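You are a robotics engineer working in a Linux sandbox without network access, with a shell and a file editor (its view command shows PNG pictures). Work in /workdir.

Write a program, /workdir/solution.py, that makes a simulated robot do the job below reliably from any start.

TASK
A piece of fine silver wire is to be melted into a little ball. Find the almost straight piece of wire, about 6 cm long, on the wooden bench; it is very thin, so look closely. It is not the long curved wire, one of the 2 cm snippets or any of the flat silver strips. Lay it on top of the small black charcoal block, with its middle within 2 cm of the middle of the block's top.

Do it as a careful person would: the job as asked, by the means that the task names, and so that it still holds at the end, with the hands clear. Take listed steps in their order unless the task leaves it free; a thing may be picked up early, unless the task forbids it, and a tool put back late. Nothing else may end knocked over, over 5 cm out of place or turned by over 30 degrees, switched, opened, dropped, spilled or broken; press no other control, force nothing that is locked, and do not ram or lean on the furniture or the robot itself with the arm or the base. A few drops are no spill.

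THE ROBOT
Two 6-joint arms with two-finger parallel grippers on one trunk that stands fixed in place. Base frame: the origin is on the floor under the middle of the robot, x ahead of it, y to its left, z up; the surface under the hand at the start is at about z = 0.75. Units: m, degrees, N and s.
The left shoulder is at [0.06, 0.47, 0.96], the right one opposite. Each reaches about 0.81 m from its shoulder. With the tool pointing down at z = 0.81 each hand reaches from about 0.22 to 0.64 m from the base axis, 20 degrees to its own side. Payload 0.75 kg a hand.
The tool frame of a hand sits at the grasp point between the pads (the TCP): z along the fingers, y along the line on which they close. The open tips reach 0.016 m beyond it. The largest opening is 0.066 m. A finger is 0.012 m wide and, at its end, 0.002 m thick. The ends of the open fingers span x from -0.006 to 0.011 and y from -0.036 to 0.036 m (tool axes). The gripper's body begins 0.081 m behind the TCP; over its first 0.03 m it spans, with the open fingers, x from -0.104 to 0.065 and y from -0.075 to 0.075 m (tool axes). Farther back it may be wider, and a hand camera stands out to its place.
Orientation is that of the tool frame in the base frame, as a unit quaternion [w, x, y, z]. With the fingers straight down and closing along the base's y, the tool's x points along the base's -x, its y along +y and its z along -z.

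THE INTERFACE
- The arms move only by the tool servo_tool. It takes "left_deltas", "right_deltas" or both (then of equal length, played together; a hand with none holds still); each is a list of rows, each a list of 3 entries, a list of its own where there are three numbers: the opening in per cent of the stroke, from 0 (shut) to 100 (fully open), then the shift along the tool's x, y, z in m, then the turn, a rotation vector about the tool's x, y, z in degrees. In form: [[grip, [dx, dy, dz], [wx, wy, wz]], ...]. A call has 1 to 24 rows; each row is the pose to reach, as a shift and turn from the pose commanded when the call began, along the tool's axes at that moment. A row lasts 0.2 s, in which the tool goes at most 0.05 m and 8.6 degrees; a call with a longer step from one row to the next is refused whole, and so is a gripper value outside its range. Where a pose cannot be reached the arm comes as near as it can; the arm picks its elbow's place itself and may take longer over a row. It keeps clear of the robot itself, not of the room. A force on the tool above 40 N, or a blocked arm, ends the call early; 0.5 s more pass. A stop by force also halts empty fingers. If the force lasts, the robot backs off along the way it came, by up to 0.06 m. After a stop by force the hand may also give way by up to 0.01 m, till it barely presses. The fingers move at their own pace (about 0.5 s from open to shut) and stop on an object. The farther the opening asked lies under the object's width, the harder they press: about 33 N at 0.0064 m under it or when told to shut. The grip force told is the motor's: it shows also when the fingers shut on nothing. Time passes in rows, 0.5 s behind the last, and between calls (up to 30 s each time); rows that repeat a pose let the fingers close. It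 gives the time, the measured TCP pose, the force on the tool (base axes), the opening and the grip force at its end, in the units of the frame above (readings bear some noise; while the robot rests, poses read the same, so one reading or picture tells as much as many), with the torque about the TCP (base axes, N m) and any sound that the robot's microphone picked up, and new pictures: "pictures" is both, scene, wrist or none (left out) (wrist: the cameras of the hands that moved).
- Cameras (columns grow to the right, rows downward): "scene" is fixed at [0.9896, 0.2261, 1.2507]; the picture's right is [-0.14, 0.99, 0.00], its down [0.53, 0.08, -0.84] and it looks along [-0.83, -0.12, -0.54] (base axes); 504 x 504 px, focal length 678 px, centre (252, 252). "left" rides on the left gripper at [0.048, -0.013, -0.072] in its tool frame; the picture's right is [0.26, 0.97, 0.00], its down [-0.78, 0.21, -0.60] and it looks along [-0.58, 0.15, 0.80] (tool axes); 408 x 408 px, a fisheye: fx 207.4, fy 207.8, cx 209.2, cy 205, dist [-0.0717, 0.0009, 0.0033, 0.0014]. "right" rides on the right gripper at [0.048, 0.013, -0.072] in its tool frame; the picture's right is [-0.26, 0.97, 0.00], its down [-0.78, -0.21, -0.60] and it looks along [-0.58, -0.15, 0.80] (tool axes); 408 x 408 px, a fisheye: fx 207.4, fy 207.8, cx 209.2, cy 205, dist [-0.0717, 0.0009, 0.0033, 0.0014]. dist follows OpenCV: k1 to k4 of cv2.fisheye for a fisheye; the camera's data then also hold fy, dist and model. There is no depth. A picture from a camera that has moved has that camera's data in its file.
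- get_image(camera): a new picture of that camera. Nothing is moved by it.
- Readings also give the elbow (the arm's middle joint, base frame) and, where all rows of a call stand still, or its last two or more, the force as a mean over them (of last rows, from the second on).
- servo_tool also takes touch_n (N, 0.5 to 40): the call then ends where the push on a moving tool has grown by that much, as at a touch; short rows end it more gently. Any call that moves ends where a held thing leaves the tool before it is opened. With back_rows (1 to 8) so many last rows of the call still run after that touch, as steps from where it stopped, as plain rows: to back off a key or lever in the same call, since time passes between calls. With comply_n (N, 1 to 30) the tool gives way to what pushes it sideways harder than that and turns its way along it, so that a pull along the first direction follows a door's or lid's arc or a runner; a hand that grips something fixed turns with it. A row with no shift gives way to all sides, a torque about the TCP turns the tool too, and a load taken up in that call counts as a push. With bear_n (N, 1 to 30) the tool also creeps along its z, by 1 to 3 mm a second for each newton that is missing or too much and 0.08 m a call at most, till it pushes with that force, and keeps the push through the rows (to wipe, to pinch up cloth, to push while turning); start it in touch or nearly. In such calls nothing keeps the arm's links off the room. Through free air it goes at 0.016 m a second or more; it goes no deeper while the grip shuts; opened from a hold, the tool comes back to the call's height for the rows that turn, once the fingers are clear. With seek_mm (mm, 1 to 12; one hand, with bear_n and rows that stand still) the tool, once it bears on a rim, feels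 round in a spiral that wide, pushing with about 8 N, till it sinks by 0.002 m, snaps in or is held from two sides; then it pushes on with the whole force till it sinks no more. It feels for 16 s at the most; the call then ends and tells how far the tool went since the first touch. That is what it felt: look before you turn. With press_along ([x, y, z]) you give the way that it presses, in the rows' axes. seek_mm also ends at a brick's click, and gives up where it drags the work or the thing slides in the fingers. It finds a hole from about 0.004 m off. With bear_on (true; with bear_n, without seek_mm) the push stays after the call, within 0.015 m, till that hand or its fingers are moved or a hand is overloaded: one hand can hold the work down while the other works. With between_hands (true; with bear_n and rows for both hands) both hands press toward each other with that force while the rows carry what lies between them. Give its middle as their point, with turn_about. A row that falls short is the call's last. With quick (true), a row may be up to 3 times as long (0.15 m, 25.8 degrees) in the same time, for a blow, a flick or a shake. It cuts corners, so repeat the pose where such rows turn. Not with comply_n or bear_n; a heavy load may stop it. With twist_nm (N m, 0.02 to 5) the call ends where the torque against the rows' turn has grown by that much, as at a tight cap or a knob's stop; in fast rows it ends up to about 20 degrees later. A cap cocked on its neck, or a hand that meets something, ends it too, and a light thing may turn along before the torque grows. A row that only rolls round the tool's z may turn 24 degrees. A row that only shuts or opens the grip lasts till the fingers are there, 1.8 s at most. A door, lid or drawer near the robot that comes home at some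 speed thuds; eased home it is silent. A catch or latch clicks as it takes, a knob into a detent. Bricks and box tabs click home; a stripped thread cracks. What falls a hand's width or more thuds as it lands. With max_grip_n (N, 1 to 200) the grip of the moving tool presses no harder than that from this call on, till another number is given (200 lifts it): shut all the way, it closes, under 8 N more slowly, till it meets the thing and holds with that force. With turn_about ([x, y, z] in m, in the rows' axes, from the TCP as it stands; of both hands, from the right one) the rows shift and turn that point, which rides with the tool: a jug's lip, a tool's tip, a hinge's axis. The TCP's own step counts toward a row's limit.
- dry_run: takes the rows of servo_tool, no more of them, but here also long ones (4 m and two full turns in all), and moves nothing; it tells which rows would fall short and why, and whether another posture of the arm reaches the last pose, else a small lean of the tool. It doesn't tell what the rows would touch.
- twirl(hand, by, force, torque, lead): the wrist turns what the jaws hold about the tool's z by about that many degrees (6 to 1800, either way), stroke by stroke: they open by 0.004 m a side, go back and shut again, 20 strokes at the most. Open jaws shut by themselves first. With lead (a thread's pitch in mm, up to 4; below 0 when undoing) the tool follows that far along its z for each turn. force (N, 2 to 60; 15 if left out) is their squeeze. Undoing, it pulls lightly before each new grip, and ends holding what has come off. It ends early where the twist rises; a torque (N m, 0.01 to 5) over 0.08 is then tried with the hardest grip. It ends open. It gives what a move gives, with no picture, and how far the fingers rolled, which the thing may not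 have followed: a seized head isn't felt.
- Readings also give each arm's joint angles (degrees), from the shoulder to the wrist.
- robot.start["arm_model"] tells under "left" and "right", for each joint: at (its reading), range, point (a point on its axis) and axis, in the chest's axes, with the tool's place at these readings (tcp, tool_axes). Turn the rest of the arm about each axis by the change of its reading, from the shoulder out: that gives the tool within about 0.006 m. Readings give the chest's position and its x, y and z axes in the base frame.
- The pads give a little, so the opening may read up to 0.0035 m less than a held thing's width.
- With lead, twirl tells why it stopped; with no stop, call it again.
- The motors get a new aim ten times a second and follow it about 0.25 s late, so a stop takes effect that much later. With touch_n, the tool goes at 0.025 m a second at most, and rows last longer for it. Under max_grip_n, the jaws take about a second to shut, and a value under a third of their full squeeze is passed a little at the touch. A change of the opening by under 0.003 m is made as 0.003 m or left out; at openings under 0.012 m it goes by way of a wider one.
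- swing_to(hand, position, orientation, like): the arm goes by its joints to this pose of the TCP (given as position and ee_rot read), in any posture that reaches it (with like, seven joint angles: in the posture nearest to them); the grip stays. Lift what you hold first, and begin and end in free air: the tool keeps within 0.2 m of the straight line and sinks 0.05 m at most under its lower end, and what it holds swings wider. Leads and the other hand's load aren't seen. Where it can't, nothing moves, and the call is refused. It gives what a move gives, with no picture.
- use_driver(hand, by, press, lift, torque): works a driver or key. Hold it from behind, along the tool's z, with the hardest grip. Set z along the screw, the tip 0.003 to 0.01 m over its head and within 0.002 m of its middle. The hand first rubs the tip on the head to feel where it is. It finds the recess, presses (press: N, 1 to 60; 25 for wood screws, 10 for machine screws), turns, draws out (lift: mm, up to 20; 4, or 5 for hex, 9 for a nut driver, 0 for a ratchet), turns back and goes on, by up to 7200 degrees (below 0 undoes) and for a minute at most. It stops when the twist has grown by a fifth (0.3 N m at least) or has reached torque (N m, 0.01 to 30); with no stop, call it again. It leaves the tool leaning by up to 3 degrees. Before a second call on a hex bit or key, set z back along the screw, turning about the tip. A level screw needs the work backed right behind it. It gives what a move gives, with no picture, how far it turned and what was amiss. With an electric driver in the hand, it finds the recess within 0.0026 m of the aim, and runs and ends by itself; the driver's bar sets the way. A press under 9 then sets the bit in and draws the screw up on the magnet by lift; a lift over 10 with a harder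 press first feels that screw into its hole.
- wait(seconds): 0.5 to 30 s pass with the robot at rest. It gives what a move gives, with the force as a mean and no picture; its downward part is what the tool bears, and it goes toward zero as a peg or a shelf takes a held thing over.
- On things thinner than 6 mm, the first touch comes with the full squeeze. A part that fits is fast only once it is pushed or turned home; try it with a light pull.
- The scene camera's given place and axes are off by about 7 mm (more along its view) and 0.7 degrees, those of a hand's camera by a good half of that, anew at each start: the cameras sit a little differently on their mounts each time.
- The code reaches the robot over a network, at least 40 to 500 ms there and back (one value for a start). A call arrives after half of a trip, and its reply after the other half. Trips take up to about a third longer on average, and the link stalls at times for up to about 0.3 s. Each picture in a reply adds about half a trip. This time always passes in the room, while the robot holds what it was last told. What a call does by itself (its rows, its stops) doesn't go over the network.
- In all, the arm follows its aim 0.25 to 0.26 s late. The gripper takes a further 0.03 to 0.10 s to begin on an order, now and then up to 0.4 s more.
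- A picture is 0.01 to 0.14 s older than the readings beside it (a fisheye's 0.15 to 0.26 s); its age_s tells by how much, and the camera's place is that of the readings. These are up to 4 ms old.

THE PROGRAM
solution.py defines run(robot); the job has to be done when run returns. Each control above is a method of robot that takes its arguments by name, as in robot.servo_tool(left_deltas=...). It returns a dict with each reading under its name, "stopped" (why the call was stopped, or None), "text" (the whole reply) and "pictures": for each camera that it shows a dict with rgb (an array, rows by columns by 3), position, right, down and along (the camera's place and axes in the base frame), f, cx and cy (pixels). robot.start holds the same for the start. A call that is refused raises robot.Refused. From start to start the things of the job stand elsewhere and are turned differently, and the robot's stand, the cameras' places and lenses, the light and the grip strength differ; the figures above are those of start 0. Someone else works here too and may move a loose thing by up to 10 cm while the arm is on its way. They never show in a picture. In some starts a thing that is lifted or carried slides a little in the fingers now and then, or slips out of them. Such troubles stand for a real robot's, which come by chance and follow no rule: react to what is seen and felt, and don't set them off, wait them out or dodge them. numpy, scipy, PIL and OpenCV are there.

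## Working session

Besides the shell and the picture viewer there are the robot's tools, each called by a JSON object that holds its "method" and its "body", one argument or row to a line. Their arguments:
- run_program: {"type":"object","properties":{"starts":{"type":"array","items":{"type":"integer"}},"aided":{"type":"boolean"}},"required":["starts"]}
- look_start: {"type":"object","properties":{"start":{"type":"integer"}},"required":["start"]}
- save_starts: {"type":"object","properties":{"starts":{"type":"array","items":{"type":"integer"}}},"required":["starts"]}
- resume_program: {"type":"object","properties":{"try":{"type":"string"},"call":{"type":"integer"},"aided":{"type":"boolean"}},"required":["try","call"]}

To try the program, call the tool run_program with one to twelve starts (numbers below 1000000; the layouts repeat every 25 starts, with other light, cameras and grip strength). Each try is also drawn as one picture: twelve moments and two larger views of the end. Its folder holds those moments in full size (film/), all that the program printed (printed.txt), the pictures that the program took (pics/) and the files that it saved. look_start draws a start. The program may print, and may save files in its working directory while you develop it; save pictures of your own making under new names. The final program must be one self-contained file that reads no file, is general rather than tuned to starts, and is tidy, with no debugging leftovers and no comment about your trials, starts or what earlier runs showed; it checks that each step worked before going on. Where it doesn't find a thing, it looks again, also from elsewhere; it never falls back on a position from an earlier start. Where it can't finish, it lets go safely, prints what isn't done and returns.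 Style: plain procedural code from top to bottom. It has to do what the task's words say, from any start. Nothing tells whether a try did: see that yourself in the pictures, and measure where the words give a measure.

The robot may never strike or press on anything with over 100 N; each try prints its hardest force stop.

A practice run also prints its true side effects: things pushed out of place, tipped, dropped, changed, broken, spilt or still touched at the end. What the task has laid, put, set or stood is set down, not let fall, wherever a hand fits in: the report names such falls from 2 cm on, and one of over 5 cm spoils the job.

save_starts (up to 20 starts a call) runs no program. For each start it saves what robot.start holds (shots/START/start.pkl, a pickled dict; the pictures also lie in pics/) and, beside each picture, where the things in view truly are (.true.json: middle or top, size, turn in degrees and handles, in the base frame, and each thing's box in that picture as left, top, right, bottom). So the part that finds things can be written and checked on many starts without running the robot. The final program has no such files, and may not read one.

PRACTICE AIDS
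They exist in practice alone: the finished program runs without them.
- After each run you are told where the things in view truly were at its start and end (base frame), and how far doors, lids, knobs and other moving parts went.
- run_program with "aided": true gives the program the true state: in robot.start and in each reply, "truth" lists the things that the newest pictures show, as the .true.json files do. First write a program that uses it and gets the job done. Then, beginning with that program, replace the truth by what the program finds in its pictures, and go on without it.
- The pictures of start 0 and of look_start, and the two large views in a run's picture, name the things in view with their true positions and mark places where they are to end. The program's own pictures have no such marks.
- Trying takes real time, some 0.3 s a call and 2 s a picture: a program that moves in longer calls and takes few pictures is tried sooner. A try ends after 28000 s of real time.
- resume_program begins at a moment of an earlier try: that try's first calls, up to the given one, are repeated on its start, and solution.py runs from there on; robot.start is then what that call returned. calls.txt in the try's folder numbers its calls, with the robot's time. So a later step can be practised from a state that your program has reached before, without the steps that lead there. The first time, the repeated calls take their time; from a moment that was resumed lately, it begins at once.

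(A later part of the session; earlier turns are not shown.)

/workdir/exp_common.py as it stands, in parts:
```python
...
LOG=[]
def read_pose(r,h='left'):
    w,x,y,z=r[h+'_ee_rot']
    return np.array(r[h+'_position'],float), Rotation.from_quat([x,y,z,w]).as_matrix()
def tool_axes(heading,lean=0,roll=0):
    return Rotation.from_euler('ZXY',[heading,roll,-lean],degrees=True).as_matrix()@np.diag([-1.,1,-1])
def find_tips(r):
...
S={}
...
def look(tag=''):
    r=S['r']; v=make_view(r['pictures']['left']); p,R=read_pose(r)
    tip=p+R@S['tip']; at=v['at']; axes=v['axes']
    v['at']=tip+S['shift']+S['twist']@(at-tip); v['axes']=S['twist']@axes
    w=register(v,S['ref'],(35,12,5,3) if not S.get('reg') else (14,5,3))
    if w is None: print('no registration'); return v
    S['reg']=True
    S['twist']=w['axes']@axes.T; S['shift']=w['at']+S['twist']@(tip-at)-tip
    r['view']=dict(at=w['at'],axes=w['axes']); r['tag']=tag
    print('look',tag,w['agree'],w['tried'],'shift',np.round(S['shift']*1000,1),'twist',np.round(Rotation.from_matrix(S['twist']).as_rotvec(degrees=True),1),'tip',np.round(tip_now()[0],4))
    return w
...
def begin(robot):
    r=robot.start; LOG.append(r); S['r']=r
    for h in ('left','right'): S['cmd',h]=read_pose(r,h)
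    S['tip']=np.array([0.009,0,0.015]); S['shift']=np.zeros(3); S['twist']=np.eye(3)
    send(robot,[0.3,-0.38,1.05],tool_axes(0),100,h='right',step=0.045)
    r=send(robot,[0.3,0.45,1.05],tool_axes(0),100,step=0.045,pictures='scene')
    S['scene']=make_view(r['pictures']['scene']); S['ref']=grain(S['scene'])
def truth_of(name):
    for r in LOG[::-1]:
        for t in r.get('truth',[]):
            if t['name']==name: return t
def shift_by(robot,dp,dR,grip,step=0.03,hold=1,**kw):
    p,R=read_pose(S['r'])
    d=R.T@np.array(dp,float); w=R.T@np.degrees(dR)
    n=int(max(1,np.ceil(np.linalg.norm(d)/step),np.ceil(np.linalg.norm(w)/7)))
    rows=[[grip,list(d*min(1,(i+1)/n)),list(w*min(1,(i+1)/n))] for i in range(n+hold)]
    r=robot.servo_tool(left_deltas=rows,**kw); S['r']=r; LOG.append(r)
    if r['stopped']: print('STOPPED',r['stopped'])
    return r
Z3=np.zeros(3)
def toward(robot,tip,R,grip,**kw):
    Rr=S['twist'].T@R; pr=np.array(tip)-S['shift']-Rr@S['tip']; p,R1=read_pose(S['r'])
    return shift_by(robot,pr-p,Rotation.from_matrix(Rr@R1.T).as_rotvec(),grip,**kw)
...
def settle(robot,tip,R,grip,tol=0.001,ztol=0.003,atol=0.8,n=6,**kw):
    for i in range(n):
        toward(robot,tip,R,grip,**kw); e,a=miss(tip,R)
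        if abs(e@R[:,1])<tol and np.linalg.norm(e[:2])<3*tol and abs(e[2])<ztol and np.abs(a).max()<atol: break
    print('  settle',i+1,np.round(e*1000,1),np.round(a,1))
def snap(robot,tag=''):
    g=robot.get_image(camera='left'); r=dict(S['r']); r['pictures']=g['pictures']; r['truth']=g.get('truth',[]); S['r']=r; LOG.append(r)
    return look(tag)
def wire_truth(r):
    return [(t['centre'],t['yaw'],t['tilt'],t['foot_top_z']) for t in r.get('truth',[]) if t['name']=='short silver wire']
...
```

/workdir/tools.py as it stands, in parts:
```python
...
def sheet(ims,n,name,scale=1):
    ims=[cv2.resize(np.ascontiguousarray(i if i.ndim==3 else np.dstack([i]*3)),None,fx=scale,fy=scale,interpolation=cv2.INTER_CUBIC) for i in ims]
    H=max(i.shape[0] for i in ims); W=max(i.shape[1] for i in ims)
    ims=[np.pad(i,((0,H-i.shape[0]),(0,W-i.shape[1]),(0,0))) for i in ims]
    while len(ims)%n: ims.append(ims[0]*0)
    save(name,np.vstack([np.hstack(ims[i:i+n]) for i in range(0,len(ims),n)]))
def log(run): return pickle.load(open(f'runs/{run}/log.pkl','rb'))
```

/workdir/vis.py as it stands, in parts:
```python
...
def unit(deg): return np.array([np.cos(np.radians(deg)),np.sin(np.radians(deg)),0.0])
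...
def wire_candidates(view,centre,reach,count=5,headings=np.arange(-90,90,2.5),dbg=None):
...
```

```bash
cd /workdir; cat > exp6.py <<'EOF'
def brief(tag,r):
    w=wire_truth(r)
    print('   ',tag,'gap',r['left_finger_gap'],'F',r['left_finger_force'],r['left_contact_force'],r['left_position'],w[0] if w else None)
def trial(robot):
    begin(robot)
    r=toward(robot,[0.42,0.05,0.93],tool_axes(-45,10),100,hold=3,pictures='wrist'); t=find_tips(r); S['tip']=t[0]; look('survey')
    off=None
    key=tuple(truth_of('charcoal block')['centre'][:2])
    for c_ in CASES.get(key,CASES[0]):
        lean,pre,force,press,along=[c_.get(k,d) for k,d in (('lean',0),('pre',3),('force',200),('press',10),('along',0))]
        print('===',c_)
        t=truth_of('short silver wire'); c=np.array(t['centre'],float); hd=(t['yaw']+(23.5 if t['tilt']<90 else -23.5)+150)%180-150
        at=c+(0 if off is None else off)
        toward(robot,[at[0],at[1],0.83],tool_axes(hd,lean),60,max_grip_n=200)
        settle(robot,[at[0],at[1],0.785],tool_axes(hd,lean),60,tol=0.004,ztol=0.005,atol=3); v=snap(robot,'hover')
        w=wire_candidates(v,at,0.055,1,hd+np.arange(-8,9,1.))[0]
        if w['score']<0.5 or np.linalg.norm(w['at']-at)>0.025: print('no wire',w); return
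        at=w['at']; hd=w['heading']; R=tool_axes(hd+c_.get('skew',0),lean); off=at-c
        g=at+unit(hd)*(along+(-0.006 if abs(lean)<1 else -0.012 if lean<0 else 0))
        dz=0.012*np.sin(np.radians(max(0,-lean)))
        settle(robot,[g[0],g[1],0.765+dz],R,18,step=0.01); snap(robot,'low')
        settle(robot,[g[0],g[1],0.755+dz],R,18,step=0.005)
        r=shift_by(robot,Z3,Z3,18,hold=5,bear_n=1)
        r=shift_by(robot,Z3,Z3,pre,hold=3); brief('narrow',r)
        r=shift_by(robot,Z3,Z3,pre,hold=10,bear_n=press); brief('press',r)
        r=shift_by(robot,Z3,Z3,0,hold=3,max_grip_n=force,pictures='wrist'); brief('shut',r)
        if c_.get('then'): r=shift_by(robot,Z3,Z3,0,hold=3,max_grip_n=c_['then']); brief('eased',r)
        out=[]
        for i in range(4):
            r=shift_by(robot,[0,0,0.012],Z3,0,step=0.004,hold=0); out.append((r['left_finger_force'],r['left_position'][2],r['left_contact_force'][2]))
        print('    up',out)
        r=shift_by(robot,[0,0,0.02],Z3,0,step=0.01,hold=2,pictures='wrist'); brief('lifted',r)
        if not wire_truth(r): 
            r=robot.get_image(camera='scene'); LOG.append(r); print('scene',wire_truth(r))
            if not wire_truth(r): return
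        if wire_truth(r)[0][0][2]>0.755:
            print('    HELD')
            settle(robot,[g[0],g[1],0.755+dz],R,0,step=0.005,tol=0.002)
            r=shift_by(robot,Z3,Z3,0,hold=5,bear_n=1)
            r=shift_by(robot,Z3,Z3,8,hold=4,max_grip_n=200)
            r=shift_by(robot,[0,0,0.05],Z3,8,step=0.01,hold=2,pictures='wrist'); brief('released',r)
EOF
sed -i "s/^    print('look',tag/    if tag=='survey': print('look',tag/; s/^    print('  settle',i+1/    if i==n-1: print('  settle',i+1/" exp_common.py
(cat vis.py exp_common.py; echo 'CASES={0:[dict(press=10),dict(press=18),dict(press=10,force=8),dict(press=18,force=8),dict(press=18,force=15),dict(press=12,along=0.008),dict(press=12,lean=-5),dict(press=12,lean=-12),dict(press=15,lean=5)]}'; cat exp6.py) > solution.py
```

```text
(no output)
```

{"method": "run_program", "body": {
  "starts": [7],
  "aided": true
}}

```text
start 7: the program ran to its end; ended at 188 s after 138 calls; force stops 0; side effects: none; picture: runs/010_start7/film.png
truly, at the start (base frame, m): short silver wire middle [0.337, 0.201, 0.75], turned -90.0 degrees; charcoal block middle [0.495, 0.158, 0.76], turned 25.0 degrees; soldering block middle [0.409, 0.556, 0.786], turned -69.0 degrees; third hand jaw middle [0.58, 0.439, 0.826], turned to -0.0 degrees (shut 0.0, open 10.0); long silver offcut middle [0.38, 0.331, 0.75], turned -90.0 degrees; short silver offcut middle [0.394, 0.328, 0.75], turned -90.0 degrees; brass tweezers arm middle [0.439, 0.327, 0.755], turned to -0.0 degrees (shut 0.0, open 4.0); brass tweezers middle [0.44, 0.321, 0.755], turned 46.0 degrees; soldering board middle [0.451, 0.565, 0.771], turned -90.0 degrees; third hand arm middle [0.59, 0.401, 0.818], turned to 0.0 degrees (shut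 -25.0, open 50.0); silver bezel strip middle [0.328, 0.304, 0.751], turned -90.0 degrees; wire rack middle [0.443, 0.576, 0.757], turned -90.0 degrees; first silver bezel strip bend middle [0.336, 0.286, 0.75], turned to 0.0 degrees (shut 0.0, open 80.0); soldering pick middle [0.434, 0.277, 0.754], turned 43.0 degrees; third hand swivel middle [0.61, 0.371, 0.818], turned to 0.0 degrees (shut -80.0, open 80.0); second silver bezel strip bend middle [0.345, 0.27, 0.75], turned to 0.0 degrees (shut 0.0, open 80.0)
truly, at the end (base frame, m): charcoal block middle [0.495, 0.158, 0.76], turned 25.0 degrees; fourth silver bezel strip bend middle [0.358, 0.241, 0.752], turned to 0.0 degrees (shut 0.0, open 80.0); third silver bezel strip bend middle [0.352, 0.254, 0.751], turned to 0.0 degrees (shut 0.0, open 80.0); second silver bezel strip bend middle [0.345, 0.27, 0.75], turned to 0.0 degrees (shut 0.0, open 80.0); first silver bezel strip bend middle [0.336, 0.286, 0.75], turned to 0.0 degrees (shut 0.0, open 80.0); silver bezel strip middle [0.328, 0.304, 0.751], turned -90.0 degrees; soldering pick middle [0.434, 0.277, 0.754], turned 43.0 degrees; long silver offcut middle [0.38, 0.331, 0.75], turned -90.0 degrees; thin silver offcut middle [0.447, 0.186, 0.75], turned -90.0 degrees; short silver offcut middle [0.394, 0.328, 0.75], turned -90.0 degrees; brass tweezers middle [0.44, 0.321, 0.755], turned 46.0 degrees; silver star plate middle [0.464, 0.243, 0.75], turned -90.0 degrees; silver star plate middle [0.47, 0.215, 0.75], turned -90.0 degrees; brass tweezers arm middle [0.439, 0.327, 0.755], turned to -0.0 degrees (shut 0.0, open 4.0); silver star plate middle [0.487, 0.276, 0.75], turned -90.0 degrees; jewellers hammer middle [0.39, -0.319, 0.762], turned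 2.0 degrees
truly, parts that move: third hand jaw turns from 0 (shut) to 10 (open) degrees: -0 at the start, -0 to -0 on the way, -0 at the end; brass tweezers arm turns from 0 (shut) to 4 (open) degrees: -0 at the start, -0 to -0 on the way, -0 at the end; third hand arm turns from -25 (shut) to 50 (open) degrees: 0 at the start, 0 to 0 on the way, 0 at the end; first silver bezel strip bend turns from 0 (shut) to 80 (open) degrees: 0 at the start, 0 to 0 on the way, 0 at the end; third hand swivel turns from -80 (shut) to 80 (open) degrees: 0 at the start, 0 to 0 on the way, 0 at the end; second silver bezel strip bend turns from 0 (shut) to 80 (open) degrees: 0 at the start, 0 to 0 on the way, 0 at the end; torch igniter button slides from 0 (shut) to 5 (open) mm: -0 at the start, -0 to -0 on the way, -0 at the end; torch gas knob turns from 0 (shut) to 120 (open) degrees: 0 at the start, 0 to 0 on the way, 0 at the end
.7787, -9.1), (25.8, 0.79, -10.3)]
    lifted gap 0.0 F 26.0 [-2.7, 1.8, -10.0] [0.3198, 0.2019, 0.8092] ([0.328, 0.209, 0.75], -91.0, 0, [0.75, 0.751])
=== {'press': 18, 'force': 15}
    narrow gap 0.0021 F 0.1 [-0.7, -1.2, 7.3] [0.3245, 0.1955, 0.7651] ([0.328, 0.209, 0.75], -91.0, 0, [0.75, 0.751])
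    press gap 0.0021 F 0.1 [-5.4, 4.6, 25.5] [0.3248, 0.1956, 0.7649] ([0.328, 0.209, 0.75], -91.0, 0, [0.75, 0.751])
    shut gap 0.0 F 25.4 [-6.5, 4.3, 29.3] [0.3244, 0.1939, 0.7652] ([0.328, 0.208, 0.75], -92.0, 5, [0.748, 0.753])
    up [(25.4, 0.7657, 1.2), (25.8, 0.7673, -9.7), (25.7, 0.7796, -9.2), (26.1, 0.7902, -9.6)]
    lifted gap 0.0 F 25.9 [-2.0, 1.3, -10.2] [0.3182, 0.2031, 0.8099] ([0.326, 0.21, 0.75], -92.0, 0, [0.75, 0.751])
=== {'press': 12, 'along': 0.008}
    narrow gap 0.0021 F 0.1 [-6.1, 8.0, 4.5] [0.3283, 0.1885, 0.7676] ([0.326, 0.21, 0.75], -92.0, 0, [0.75, 0.751])
    press gap 0.0023 F 1.0 [-9.3, 10.0, 20.6] [0.3293, 0.1872, 0.7653] ([0.328, 0.209, 0.751], -92.0, 6, [0.748, 0.753])
    shut gap 0.0 F 25.9 [-8.0, 6.3, 20.3] [0.3285, 0.1858, 0.7655] ([0.328, 0.208, 0.75], -92.0, 3, [0.749, 0.752])
    up [(25.7, 0.766, -1.6), (25.7, 0.7694, -10.7), (25.7, 0.7808, -9.8), (25.8, 0.793, -9.5)]
    lifted gap 0.0 F 25.1 [0.7, 0.1, -9.1] [0.3236, 0.1926, 0.8133] ([0.327, 0.21, 0.75], -92.0, 0, [0.75, 0.751])
=== {'press': 12, 'lean': -5}
    narrow gap 0.0021 F 0.0 [-3.2, 6.2, 5.0] [0.3234, 0.2001, 0.766] ([0.327, 0.21, 0.75], -92.0, 0, [0.75, 0.751])
    press gap 0.0023 F 1.3 [-4.9, 3.6, 18.1] [0.3252, 0.1988, 0.7646] ([0.328, 0.208, 0.75], -92.0, 4, [0.749, 0.752])
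    shut gap 0.0 F 25.8 [-7.7, 7.1, 17.2] [0.3247, 0.1983, 0.7643] ([0.326, 0.207, 0.75], -92.0, 0, [0.75, 0.751])
    up [(25.4, 0.7646, -1.8), (25.7, 0.7688, -10.3), (25.9, 0.7808, -9.9), (25.8, 0.7921, -9.6)]
    lifted gap 0.0 F 25.5 [-1.9, 1.6, -9.9] [0.318, 0.2061, 0.8113] ([0.31, 0.2, 0.75], -38.0, 180, [0.75, 0.751])
=== {'press': 12, 'lean': -12}
    narrow gap 0.0021 F 0.2 [-0.3, -0.2, 5.6] [0.3094, 0.1929, 0.7646] ([0.31, 0.2, 0.75], -38.0, 180, [0.75, 0.751])
    press gap 0.0021 F 0.0 [0.9, -1.9, 19.2] [0.311, 0.1913, 0.763] ([0.312, 0.199, 0.75], -38.0, 180, [0.75, 0.751])
    shut gap 0.0 F 26.3 [2.4, -3.0, 18.4] [0.3124, 0.1914, 0.7634] ([0.314, 0.2, 0.752], -54.0, 109, [0.732, 0.773])
    up [(25.4, 0.7644, 0.5), (26.0, 0.7661, -8.5), (25.5, 0.7782, -8.9), (26.1, 0.7897, -8.9)]
    lifted gap 0.0 F 25.8 [-1.3, 1.1, -8.9] [0.303, 0.2023, 0.8086] None
scene []
```

```bash
cd /workdir; head -32 runs/010_start7/printed.txt | cut -c1-200; python -c "
from tools import *
L=log('010_start7')
ims=[]
for i,r in enumerate(L):
    if r.get('pictures') and 'left' in r['pictures']:
        if r.get('left_finger_gap',1)<0.005: ims.append(r['pictures']['left']['rgb'][60:300,110:330])
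sheet(ims[-8:],4,'tmp/a.png',2)
"
```

```text
look survey 330 345 shift [10.7 10.2  2.1] twist [ 0.7  2.4 -0.1] tip [0.4251 0.0642 0.9295]
=== {'press': 10}
    narrow gap 0.0021 F 0.6 [1.2, -3.7, 8.4] [0.3328, 0.188, 0.7648] ([0.336, 0.2, 0.75], -90.0, 0, [0.75, 0.751])
    press gap 0.0023 F 1.5 [-3.3, -0.1, 18.0] [0.3331, 0.1881, 0.7647] ([0.336, 0.2, 0.75], -90.0, 0, [0.75, 0.751])
    shut gap 0.0 F 26.0 [-2.5, 1.4, 18.1] [0.3334, 0.1872, 0.7656] ([0.337, 0.2, 0.75], -90.0, 1, [0.75, 0.751])
    up [(25.5, 0.7659, -1.1), (26.0, 0.7699, -9.9), (26.0, 0.781, -8.9), (25.9, 0.7928, -9.6)]
    lifted gap 0.0 F 25.3 [-2.2, 0.7, -9.9] [0.3265, 0.1959, 0.8119] ([0.334, 0.203, 0.75], -90.0, 0, [0.75, 0.751])
=== {'press': 18}
    narrow gap 0.0021 F 0.1 [-3.9, 5.3, 6.2] [0.331, 0.191, 0.7653] ([0.334, 0.203, 0.75], -90.0, 0, [0.75, 0.751])
    press gap 0.0021 F 0.0 [-10.1, 9.5, 24.5] [0.3315, 0.191, 0.7648] ([0.334, 0.203, 0.75], -90.0, 0, [0.75, 0.751])
    shut gap 0.0 F 25.6 [-6.1, 5.6, 22.2] [0.3329, 0.1889, 0.7656] ([0.336, 0.202, 0.75], -90.0, 1, [0.749, 0.751])
    up [(25.5, 0.7657, 0.9), (25.5, 0.7675, -9.0), (25.8, 0.779, -9.7), (25.6, 0.7903, -10.3)]
    lifted gap 0.0 F 25.3 [-2.6, 1.2, -10.3] [0.3253, 0.1976, 0.81] ([0.334, 0.204, 0.75], -90.0, 0, [0.75, 0.751])
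=== {'press': 10, 'force': 8}
    narrow gap 0.0023 F 0.9 [-3.7, 1.4, 7.2] [0.3283, 0.1923, 0.7648] ([0.333, 0.204, 0.75], -92.0, 0, [0.75, 0.751])
    press gap 0.0023 F 0.4 [-5.0, 4.1, 20.0] [0.3284, 0.1923, 0.7646] ([0.333, 0.204, 0.75], -92.0, 0, [0.75, 0.751])
    shut gap 0.0 F 25.6 [-8.3, 5.9, 18.7] [0.3285, 0.1915, 0.7657] ([0.332, 0.204, 0.75], -91.0, 1, [0.75, 0.751])
    up [(26.0, 0.7657, 0.0), (25.8, 0.7675, -9.4), (26.0, 0.7805, -10.0), (25.7, 0.7909, -9.8)]
    lifted gap 0.0 F 25.6 [-2.5, 0.6, -10.3] [0.3222, 0.2012, 0.812] ([0.33, 0.207, 0.75], -91.0, 0, [0.75, 0.751])
=== {'press': 18, 'force': 8}
    narrow gap 0.0021 F 0.1 [-0.6, -0.7, 5.6] [0.3263, 0.1935, 0.7654] ([0.33, 0.207, 0.75], -91.0, 0, [0.75, 0.751])
    press gap 0.0025 F 1.7 [-9.5, 9.1, 25.8] [0.3271, 0.1939, 0.7648] ([0.33, 0.207, 0.75], -91.0, 0, [0.75, 0.751])
    shut gap 0.0 F 27.7 [-9.5, 9.3, 27.7] [0.327, 0.1931, 0.7651] ([0.33, 0.206, 0.75], -91.0, 2, [0.749, 0.751])
    up [(26.1, 0.7658, 2.2), (25.9, 0.7664, -9.5), (26.4, 0.7787, -9.1), (25.8, 0.79, -10.3)]
    lifted gap 0.0 F 26.0 [-2.7, 1.8, -10.0] [0.3198, 0.2019, 0.8092] ([0.328, 0.209, 0.75], -91.0, 0, [0.75, 0.751])
=== {'press': 18, 'force': 15}
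    narrow gap 0.0021 F 0.1 [-0.7, -1.2, 7.3] [0.3245, 0.1955, 0.7651] ([0.328, 0.209, 0.75], -91.0, 0, [0.75, 0.751])
    press gap 0.0021 F 0.1 [-5.4, 4.6, 25.5] [0.3248, 0.1956, 0.7649] ([0.328, 0.209, 0.75], -91.0, 0, [0.75, 0.751])
    shut gap 0.0 F 25.4 [-6.5, 4.3, 29.3] [0.3244, 0.1939, 0.7652] ([0.328, 0.208, 0.75], -92.0, 5, [0.748, 0.753])
    up [(25.4, 0.7657, 1.2), (25.8, 0.7673, -9.7), (25.7, 0.7796, -9.2), (26.1, 0.7902, -9.6)]
    lifted gap 0.0 F 25.9 [-2.0, 1.3, -10.2] [0.3182, 0.2031, 0.8099] ([0.326, 0.21, 0.75], -92.0, 0, [0.75, 0.751])
=== {'press': 12, 'along': 0.008}
```

View /workdir/tmp/a.png

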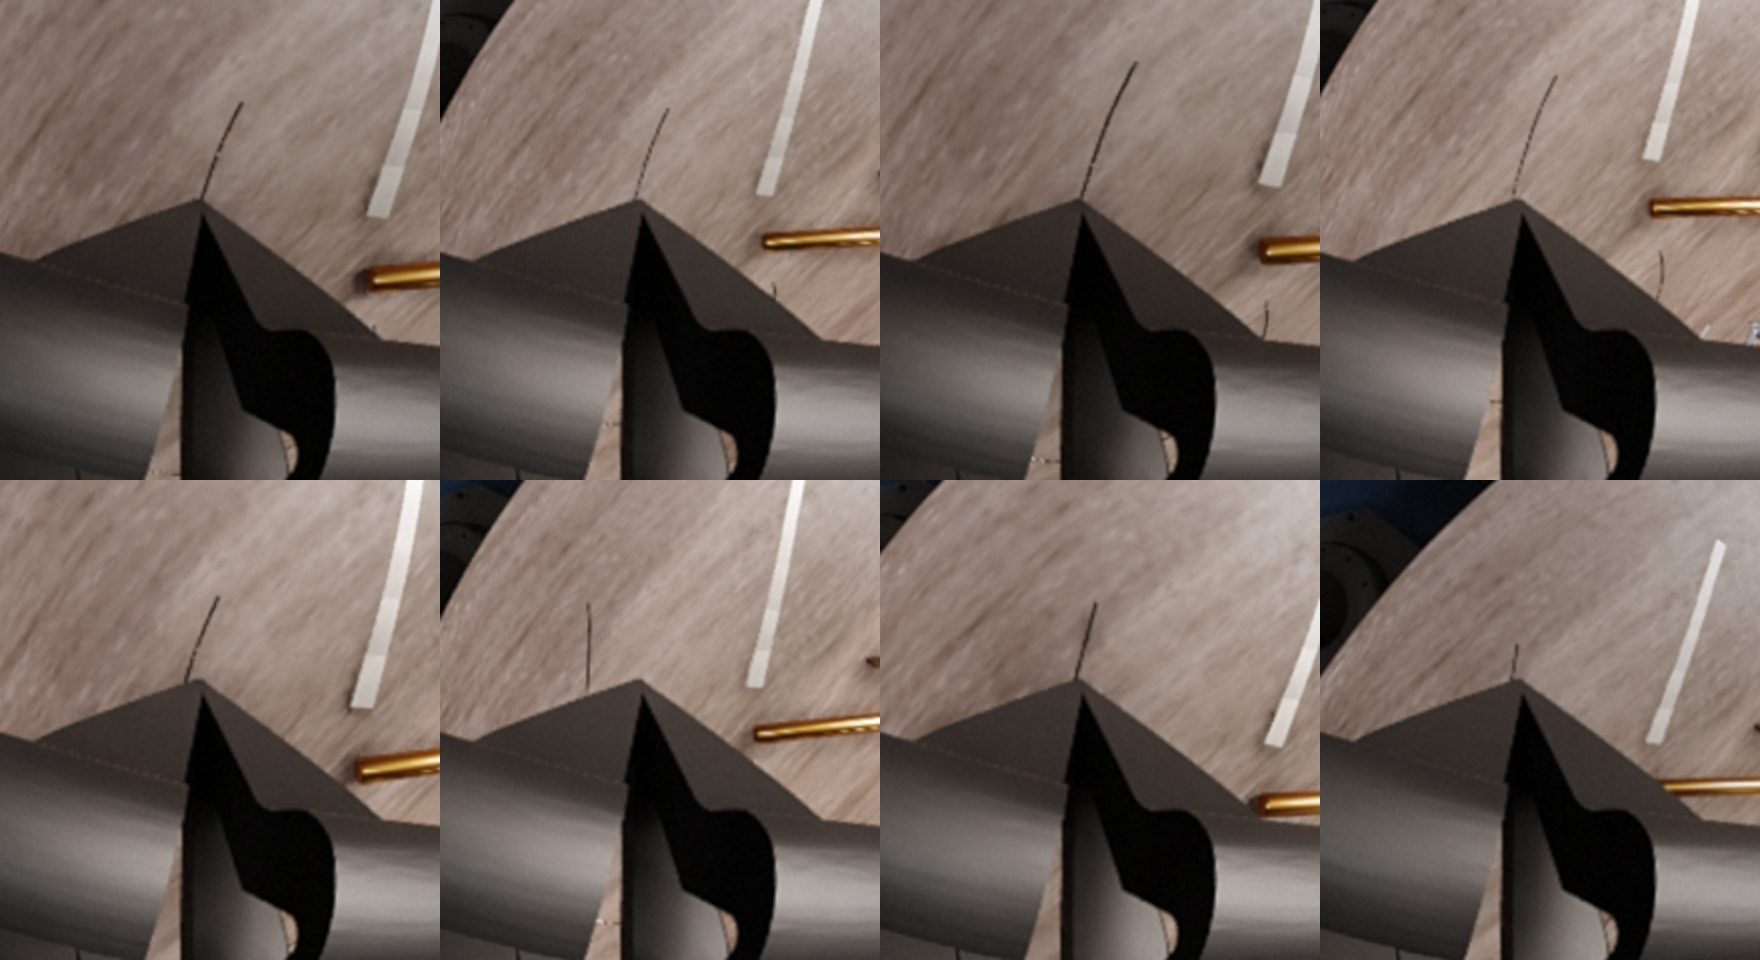

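View /workdir/runs/010_start7/film.png

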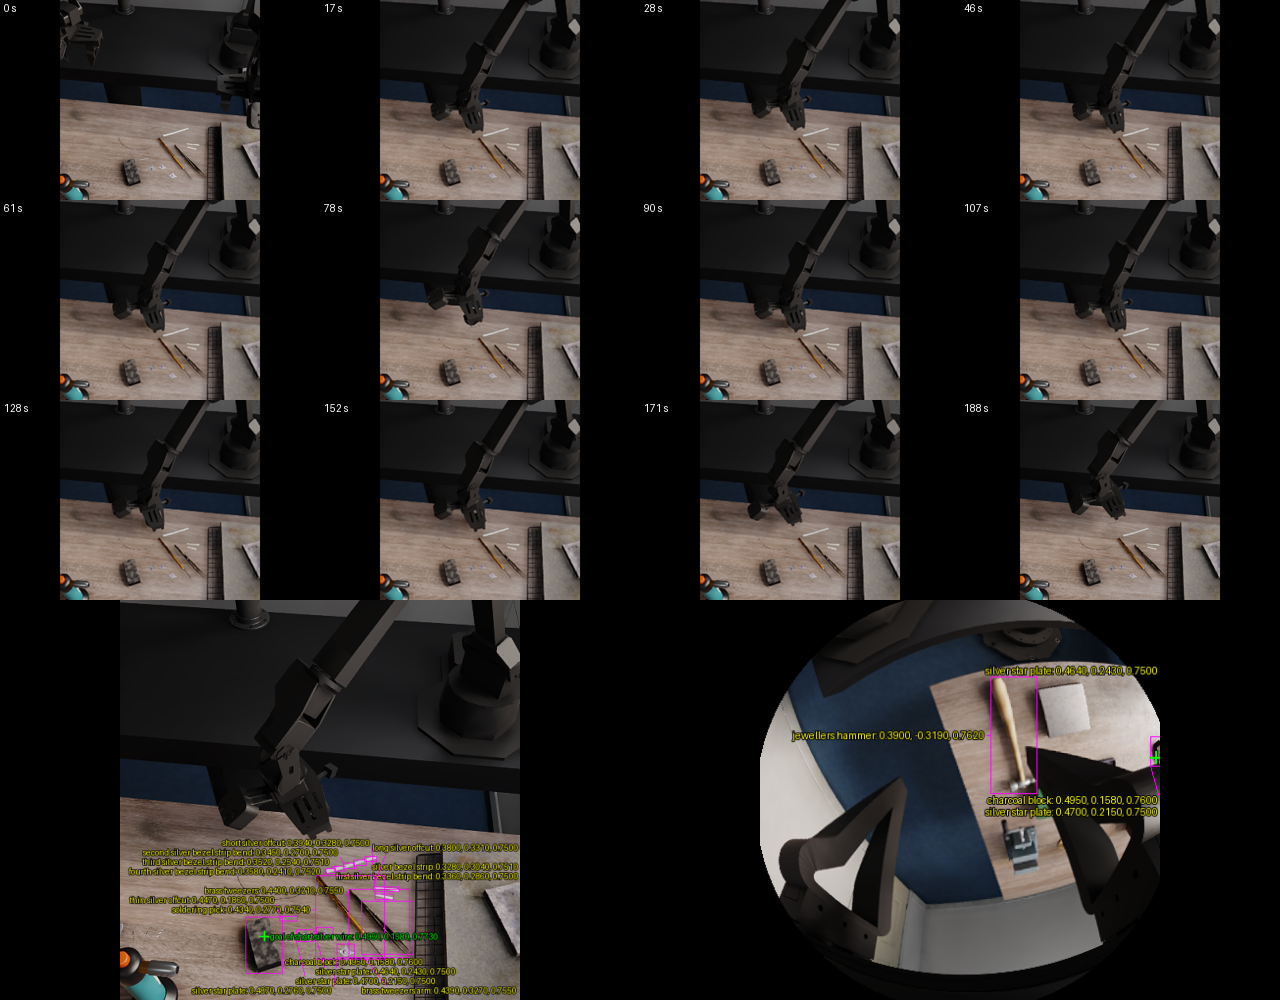

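```bash
cd /workdir; ls runs/010_start7/ runs/010_start7/film; ls runs/010_start7/pics | tail -5; tail -12 runs/010_start7/calls.txt
```

```text
runs/010_start7/:
calls.txt
film
film.png
log.pkl
pics
printed.txt
solution.py

runs/010_start7/film:
00_0s.png
01_17s.png
02_28s.png
03_46s.png
04_61s.png
05_78s.png
06_90s.png
07_107s.png
08_128s.png
09_152s.png
10_171s.png
11_188s.png
158_left.png
164_left.json
164_left.png
165_scene.json
165_scene.png
127 171.9 s get_image
128 173.5 s servo_tool
129 175.3 s servo_tool
130 176.9 s servo_tool
131 179.7 s servo_tool
132 181.1 s servo_tool
133 182.6 s servo_tool
134 184.0 s servo_tool
135 185.2 s servo_tool
136 186.4 s servo_tool
137 187.8 s servo_tool
138 187.9 s get_image
```

```bash
cd /workdir; cat > exp7.py <<'EOF'
def trial(robot):
    S['r']=robot.start
    for d in ([0.03,-0.03,0.02],[0.04,-0.03,0.02]):
        r=shift_by(robot,d,Z3,0,step=0.01,hold=3,pictures='both'); print(r['left_position'],r['left_finger_force'],wire_truth(r))
    p,R=read_pose(r)
    r=shift_by(robot,Z3,R[:,2]*np.radians(40),0,step=0.01,hold=3,pictures='both'); print(r['left_position'],r['left_finger_force'],wire_truth(r))
EOF
(cat vis.py exp_common.py exp7.py) > solution.py
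```

```text
(no output)
```

{"method": "resume_program", "body": {
  "try": "010_start7",
  "call": 137,
  "aided": true
}}

```text
start 7: the program ran to its end; ended at 195 s after 3 calls; force stops 0; side effects: none; picture: runs/011_start7/film.png
truly, at the start (base frame, m): short silver wire middle [0.337, 0.201, 0.75], turned -90.0 degrees; charcoal block middle [0.495, 0.158, 0.76], turned 25.0 degrees; soldering block middle [0.409, 0.556, 0.786], turned -69.0 degrees; third hand jaw middle [0.58, 0.439, 0.826], turned to -0.0 degrees (shut 0.0, open 10.0); long silver offcut middle [0.38, 0.331, 0.75], turned -90.0 degrees; short silver offcut middle [0.394, 0.328, 0.75], turned -90.0 degrees; brass tweezers arm middle [0.439, 0.327, 0.755], turned to -0.0 degrees (shut 0.0, open 4.0); brass tweezers middle [0.44, 0.321, 0.755], turned 46.0 degrees; soldering board middle [0.451, 0.565, 0.771], turned -90.0 degrees; third hand arm middle [0.59, 0.401, 0.818], turned to 0.0 degrees (shut -25.0, open 50.0); silver bezel strip middle [0.328, 0.304, 0.751], turned -90.0 degrees; wire rack middle [0.443, 0.576, 0.757], turned -90.0 degrees; first silver bezel strip bend middle [0.336, 0.286, 0.75], turned to 0.0 degrees (shut 0.0, open 80.0); soldering pick middle [0.434, 0.277, 0.754], turned 43.0 degrees; third hand swivel middle [0.61, 0.371, 0.818], turned to 0.0 degrees (shut -80.0, open 80.0); second silver bezel strip bend middle [0.345, 0.27, 0.75], turned to 0.0 degrees (shut 0.0, open 80.0)
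truly, at the end (base frame, m): short silver wire middle [0.312, 0.199, 0.75], turned -40.0 degrees; charcoal block middle [0.495, 0.158, 0.76], turned 25.0 degrees; long silver wire middle [0.403, 0.196, 0.75], turned -90.0 degrees; thin silver offcut middle [0.447, 0.186, 0.75], turned -90.0 degrees; fourth silver bezel strip bend middle [0.358, 0.241, 0.752], turned to 0.0 degrees (shut 0.0, open 80.0); third silver bezel strip bend middle [0.352, 0.254, 0.751], turned to 0.0 degrees (shut 0.0, open 80.0); silver star plate middle [0.47, 0.215, 0.75], turned -90.0 degrees; soldering pick middle [0.434, 0.277, 0.754], turned 43.0 degrees; second silver bezel strip bend middle [0.345, 0.27, 0.75], turned to 0.0 degrees (shut 0.0, open 80.0); purple stone middle [0.466, 0.242, 0.752], turned -90.0 degrees; silver star plate middle [0.464, 0.243, 0.75], turned -90.0 degrees; first silver bezel strip bend middle [0.336, 0.286, 0.75], turned to 0.0 degrees (shut 0.0, open 80.0); silver bezel strip middle [0.328, 0.304, 0.751], turned -90.0 degrees; pink stone middle [0.489, 0.275, 0.752], turned -90.0 degrees; brass tweezers middle [0.44, 0.321, 0.755], turned 46.0 degrees; silver star plate middle [0.487, 0.276, 0.75], turned -90.0 degrees
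truly, parts that move: third hand jaw turns from 0 (shut) to 10 (open) degrees: -0 at the start, -0 to -0 on the way, -0 at the end; brass tweezers arm turns from 0 (shut) to 4 (open) degrees: -0 at the start, -0 to -0 on the way, -0 at the end; third hand arm turns from -25 (shut) to 50 (open) degrees: 0 at the start, 0 to 0 on the way, 0 at the end; first silver bezel strip bend turns from 0 (shut) to 80 (open) degrees: 0 at the start, 0 to 0 on the way, 0 at the end; third hand swivel turns from -80 (shut) to 80 (open) degrees: 0 at the start, 0 to 0 on the way, 0 at the end; second silver bezel strip bend turns from 0 (shut) to 80 (open) degrees: 0 at the start, 0 to 0 on the way, 0 at the end; torch igniter button slides from 0 (shut) to 5 (open) mm: -0 at the start, -0 to -0 on the way, -0 at the end; torch gas knob turns from 0 (shut) to 120 (open) degrees: 0 at the start, 0 to 0 on the way, 0 at the end
[0.3347, 0.1689, 0.8432] 25.6 [([0.312, 0.199, 0.75], -40.0, 180, [0.75, 0.751])]
[0.3743, 0.1375, 0.8625] 26.2 [([0.312, 0.199, 0.75], -40.0, 180, [0.75, 0.751])]
[0.3761, 0.1369, 0.8624] 25.8 [([0.312, 0.199, 0.75], -40.0, 180, [0.75, 0.751])]
```

```bash
cd /workdir; cat > exp8.py <<'EOF'
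def b(tag,r): print('   ',tag,'gap',r['left_finger_gap'],'F',r['left_finger_force'],r['left_contact_force'],r['left_position'])
def trial(robot):
    begin(robot)
    r=toward(robot,[0.42,0.05,0.93],tool_axes(-45,10),100,hold=3,pictures='wrist'); t=find_tips(r); S['tip']=t[0]; look('survey')
    g=np.array([0.33,0.1,0.75]); R=tool_axes(-66,0)
    for pre,press,unload,force in ((3,10,0,200),(6,10,0,200),(18,2,0,200),(6,2,0.008,200),(6,2,0,3),(6,2,0.008,3),(18,2,0.008,5),(12,10,0,7)):
        print('===',pre,press,unload,force)
        settle(robot,g+[0,0,0.035],R,40,tol=0.004,ztol=0.005,atol=3,max_grip_n=200)
        if pre==3: snap(robot)
        settle(robot,g+[0,0,0.006],R,pre,step=0.005,tol=0.003)
        r=shift_by(robot,Z3,Z3,pre,hold=10,bear_n=press); b('press',r)
        if unload: r=shift_by(robot,[0,0,unload],Z3,pre,step=0.003); b('unload',r)
        r=shift_by(robot,Z3,Z3,0,hold=3,max_grip_n=force); b('shut',r)
        r=shift_by(robot,Z3,Z3,0,hold=6); b('wait',r)
        r=shift_by(robot,Z3,Z3,0,hold=10,bear_n=press); b('press',r)
        r=shift_by(robot,[0,0,0.04],Z3,0,step=0.01); b('up',r)
EOF
(cat vis.py exp_common.py exp8.py) > solution.py
```

```text
(no output)
```

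{"method": "run_program", "body": {
  "starts": [7],
  "aided": true
}}

```text
start 7: the program ran to its end; ended at 140 s after 71 calls; force stops 0; side effects: none; picture: runs/012_start7/film.png
truly, at the start (base frame, m): short silver wire middle [0.337, 0.201, 0.75], turned -90.0 degrees; charcoal block middle [0.495, 0.158, 0.76], turned 25.0 degrees; soldering block middle [0.409, 0.556, 0.786], turned -69.0 degrees; third hand jaw middle [0.58, 0.439, 0.826], turned to -0.0 degrees (shut 0.0, open 10.0); long silver offcut middle [0.38, 0.331, 0.75], turned -90.0 degrees; short silver offcut middle [0.394, 0.328, 0.75], turned -90.0 degrees; brass tweezers arm middle [0.439, 0.327, 0.755], turned to -0.0 degrees (shut 0.0, open 4.0); brass tweezers middle [0.44, 0.321, 0.755], turned 46.0 degrees; soldering board middle [0.451, 0.565, 0.771], turned -90.0 degrees; third hand arm middle [0.59, 0.401, 0.818], turned to 0.0 degrees (shut -25.0, open 50.0); silver bezel strip middle [0.328, 0.304, 0.751], turned -90.0 degrees; wire rack middle [0.443, 0.576, 0.757], turned -90.0 degrees; first silver bezel strip bend middle [0.336, 0.286, 0.75], turned to 0.0 degrees (shut 0.0, open 80.0); soldering pick middle [0.434, 0.277, 0.754], turned 43.0 degrees; third hand swivel middle [0.61, 0.371, 0.818], turned to 0.0 degrees (shut -80.0, open 80.0); second silver bezel strip bend middle [0.345, 0.27, 0.75], turned to 0.0 degrees (shut 0.0, open 80.0)
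truly, at the end (base frame, m): short silver wire middle [0.337, 0.201, 0.75], turned -90.0 degrees; charcoal block middle [0.495, 0.158, 0.76], turned 25.0 degrees; second long silver wire bend middle [0.415, 0.129, 0.75], turned to -0.0 degrees (shut 0.0, open 80.0); first long silver wire bend middle [0.418, 0.164, 0.75], turned to -0.0 degrees (shut 0.0, open 80.0); long silver wire middle [0.403, 0.196, 0.75], turned -90.0 degrees; fourth silver bezel strip bend middle [0.358, 0.241, 0.752], turned to 0.0 degrees (shut 0.0, open 80.0); thin silver offcut middle [0.447, 0.186, 0.75], turned -90.0 degrees; third silver bezel strip bend middle [0.352, 0.254, 0.751], turned to 0.0 degrees (shut 0.0, open 80.0); second silver bezel strip bend middle [0.345, 0.27, 0.75], turned to 0.0 degrees (shut 0.0, open 80.0); first silver bezel strip bend middle [0.336, 0.286, 0.75], turned to 0.0 degrees (shut 0.0, open 80.0); silver star plate middle [0.47, 0.215, 0.75], turned -90.0 degrees; red stone middle [0.475, 0.214, 0.752], turned -60.0 degrees; soldering pick middle [0.434, 0.277, 0.754], turned 43.0 degrees; purple stone middle [0.466, 0.242, 0.752], turned -90.0 degrees; silver star plate middle [0.464, 0.243, 0.75], turned -90.0 degrees; silver bezel strip middle [0.328, 0.304, 0.751], turned -90.0 degrees
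truly, parts that move: third hand jaw turns from 0 (shut) to 10 (open) degrees: -0 at the start, -0 to -0 on the way, -0 at the end; brass tweezers arm turns from 0 (shut) to 4 (open) degrees: -0 at the start, -0 to -0 on the way, -0 at the end; third hand arm turns from -25 (shut) to 50 (open) degrees: 0 at the start, 0 to 0 on the way, 0 at the end; first silver bezel strip bend turns from 0 (shut) to 80 (open) degrees: 0 at the start, 0 to 0 on the way, 0 at the end; third hand swivel turns from -80 (shut) to 80 (open) degrees: 0 at the start, 0 to 0 on the way, 0 at the end; second silver bezel strip bend turns from 0 (shut) to 80 (open) degrees: 0 at the start, 0 to 0 on the way, 0 at the end; torch igniter button slides from 0 (shut) to 5 (open) mm: -0 at the start, -0 to -0 on the way, -0 at the end; torch gas knob turns from 0 (shut) to 120 (open) degrees: 0 at the start, 0 to 0 on the way, 0 at the end
]
    wait gap 0.0 F 25.5 [-9.1, 8.8, 17.0] [0.3249, 0.0797, 0.7642]
    press gap 0.0 F 25.5 [-7.0, 8.1, 15.0] [0.3249, 0.0797, 0.7642]
    up gap 0.0 F 25.6 [-3.4, 2.7, -8.3] [0.3222, 0.0859, 0.7799]
=== 18 2 0 200
    press gap 0.012 F 0.3 [-3.9, 5.9, 7.4] [0.3243, 0.0829, 0.7645]
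    shut gap 0.0 F 25.5 [0.0, -0.9, 7.2] [0.3231, 0.0822, 0.7643]
    wait gap 0.0 F 25.5 [-0.6, 0.3, 7.4] [0.3231, 0.0822, 0.7643]
    press gap 0.0 F 25.9 [-1.5, 1.2, 7.9] [0.3232, 0.0822, 0.7643]
    up gap 0.0 F 25.3 [2.0, -2.4, -9.7] [0.3186, 0.0889, 0.783]
=== 6 2 0.008 200
    press gap 0.0039 F 0.4 [-2.4, 3.8, 9.1] [0.3264, 0.0785, 0.7646]
    unload gap 0.0039 F 0.0 [-0.6, 0.1, 0.0] [0.3251, 0.0801, 0.7644]
    shut gap 0.0 F 26.1 [4.4, -6.3, 0.2] [0.3249, 0.0802, 0.7644]
    wait gap 0.0 F 26.2 [4.1, -6.9, 0.7] [0.3249, 0.0802, 0.7644]
    press gap 0.0 F 25.3 [-2.0, 1.7, 8.3] [0.325, 0.0802, 0.7643]
    up gap 0.0 F 26.3 [-2.9, 2.8, -9.0] [0.3204, 0.0875, 0.7845]
=== 6 2 0 3
    press gap 0.0041 F 0.4 [-1.3, 1.4, 7.8] [0.3251, 0.0826, 0.7646]
    shut gap 0.0 F 19.0 [-2.6, 1.5, 6.7] [0.3238, 0.082, 0.7645]
    wait gap 0.0 F 19.0 [-2.5, 2.0, 6.6] [0.3238, 0.082, 0.7645]
    press gap 0.0 F 18.9 [-3.1, 2.5, 10.1] [0.3239, 0.082, 0.7644]
    up gap 0.0 F 19.0 [-0.6, 1.1, -9.1] [0.3195, 0.0904, 0.7821]
=== 6 2 0.008 3
    press gap 0.0039 F 0.0 [-4.2, 7.2, 9.5] [0.3237, 0.0814, 0.7644]
    unload gap 0.0039 F 0.1 [-0.7, 1.6, -0.5] [0.3223, 0.0831, 0.7645]
    shut gap 0.0 F 18.8 [-1.9, 3.5, -0.4] [0.3221, 0.0834, 0.7645]
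    wait gap 0.0 F 19.1 [-1.5, 2.8, -0.6] [0.3222, 0.0832, 0.7646]
    press gap 0.0 F 19.0 [-7.0, 11.5, 8.5] [0.3234, 0.082, 0.7643]
    up gap 0.0 F 19.2 [-1.5, 1.2, -9.9] [0.319, 0.0888, 0.7827]
=== 18 2 0.008 5
    press gap 0.012 F 0.0 [-0.2, 0.3, 10.8] [0.3279, 0.0774, 0.7648]
    unload gap 0.012 F 0.2 [-1.5, 1.0, 0.2] [0.3267, 0.0788, 0.7647]
    shut gap 0.0 F 0.1 [1.3, -1.9, 2.0] [0.3263, 0.08, 0.7645]
    wait gap 0.0 F 0.0 [1.7, -1.8, 2.3] [0.3263, 0.08, 0.7645]
    press gap 0.0 F 0.2 [1.0, -0.7, 8.0] [0.3265, 0.08, 0.7644]
    up gap 0.0 F 0.1 [-2.3, 2.4, -9.4] [0.3224, 0.0866, 0.7851]
=== 12 10 0 7
    press gap 0.008 F 0.4 [-0.6, 3.0, 15.1] [0.3256, 0.0807, 0.7644]
    shut gap 0.0007 F 1.3 [-4.0, 1.7, 15.2] [0.3225, 0.0794, 0.7643]
    wait gap 0.0007 F 1.5 [-4.0, 3.1, 14.7] [0.3225, 0.0794, 0.7643]
    press gap 0.0007 F 1.2 [-3.5, 3.9, 15.1] [0.3226, 0.0794, 0.7643]
    up gap 0.0002 F 0.1 [-0.1, -1.2, -9.8] [0.3187, 0.0872, 0.7789]
```

```bash
cd /workdir; cat $(ls -d runs/*|tail -1)/printed.txt | head -22
```

```text
look survey 332 346 shift [10.7 10.1  2.1] twist [ 0.7  2.4 -0.1] tip [0.426  0.064  0.9295]
=== 3 10 0 200
    press gap 0.0023 F 1.1 [-5.0, 8.2, 15.7] [0.3232, 0.0829, 0.7643]
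    shut gap 0.0 F 26.3 [-8.4, 11.0, 14.3] [0.3219, 0.0822, 0.7643]
    wait gap 0.0 F 26.1 [-8.0, 10.3, 15.1] [0.3219, 0.0822, 0.7643]
    press gap 0.0 F 25.9 [-7.3, 8.8, 14.6] [0.322, 0.0822, 0.7643]
    up gap 0.0 F 25.3 [0.8, -2.7, -8.9] [0.3174, 0.0891, 0.7787]
=== 6 10 0 200
    press gap 0.0044 F 1.2 [-9.8, 14.5, 15.6] [0.3262, 0.0807, 0.7643]
    shut gap 0.0 F 25.5 [-8.8, 10.1, 16.2] [0.3249, 0.0797, 0.7642]
    wait gap 0.0 F 25.5 [-9.1, 8.8, 17.0] [0.3249, 0.0797, 0.7642]
    press gap 0.0 F 25.5 [-7.0, 8.1, 15.0] [0.3249, 0.0797, 0.7642]
    up gap 0.0 F 25.6 [-3.4, 2.7, -8.3] [0.3222, 0.0859, 0.7799]
=== 18 2 0 200
    press gap 0.012 F 0.3 [-3.9, 5.9, 7.4] [0.3243, 0.0829, 0.7645]
    shut gap 0.0 F 25.5 [0.0, -0.9, 7.2] [0.3231, 0.0822, 0.7643]
    wait gap 0.0 F 25.5 [-0.6, 0.3, 7.4] [0.3231, 0.0822, 0.7643]
    press gap 0.0 F 25.9 [-1.5, 1.2, 7.9] [0.3232, 0.0822, 0.7643]
    up gap 0.0 F 25.3 [2.0, -2.4, -9.7] [0.3186, 0.0889, 0.783]
=== 6 2 0.008 200
    press gap 0.0039 F 0.4 [-2.4, 3.8, 9.1] [0.3264, 0.0785, 0.7646]
    unload gap 0.0039 F 0.0 [-0.6, 0.1, 0.0] [0.3251, 0.0801, 0.7644]
```

```bash
cd /workdir; python - <<'EOF'
s=open('exp6.py').read()
s=s.replace("    off=None\n","""    off=None
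    def g_(grip,hold=4,**kw):
        r=shift_by(robot,Z3,Z3,grip,hold=hold,**kw); return (r['left_finger_gap'],r['left_finger_force'])
    for pre in FREE:
        out=[]
        for f in (2,4,6,7.5,10,15):
            g_(pre,max_grip_n=200); out.append((f,g_(0,hold=3,max_grip_n=f),g_(0)[1]))
        print('free',pre,out)
""")
open('exp6.py','w').write(s)
EOF
(cat vis.py exp_common.py; echo 'FREE=(9,12,18,40);CASES={0:[dict(press=10,pre=12,force=7),dict(press=4,pre=12,force=7),dict(press=4,pre=18,force=5),dict(press=15,pre=12,force=7.5),dict(press=2,pre=12,force=4),dict(press=6,pre=12,force=7,lean=8)]}'; cat exp6.py) > solution.py
```

```text
(no output)
```

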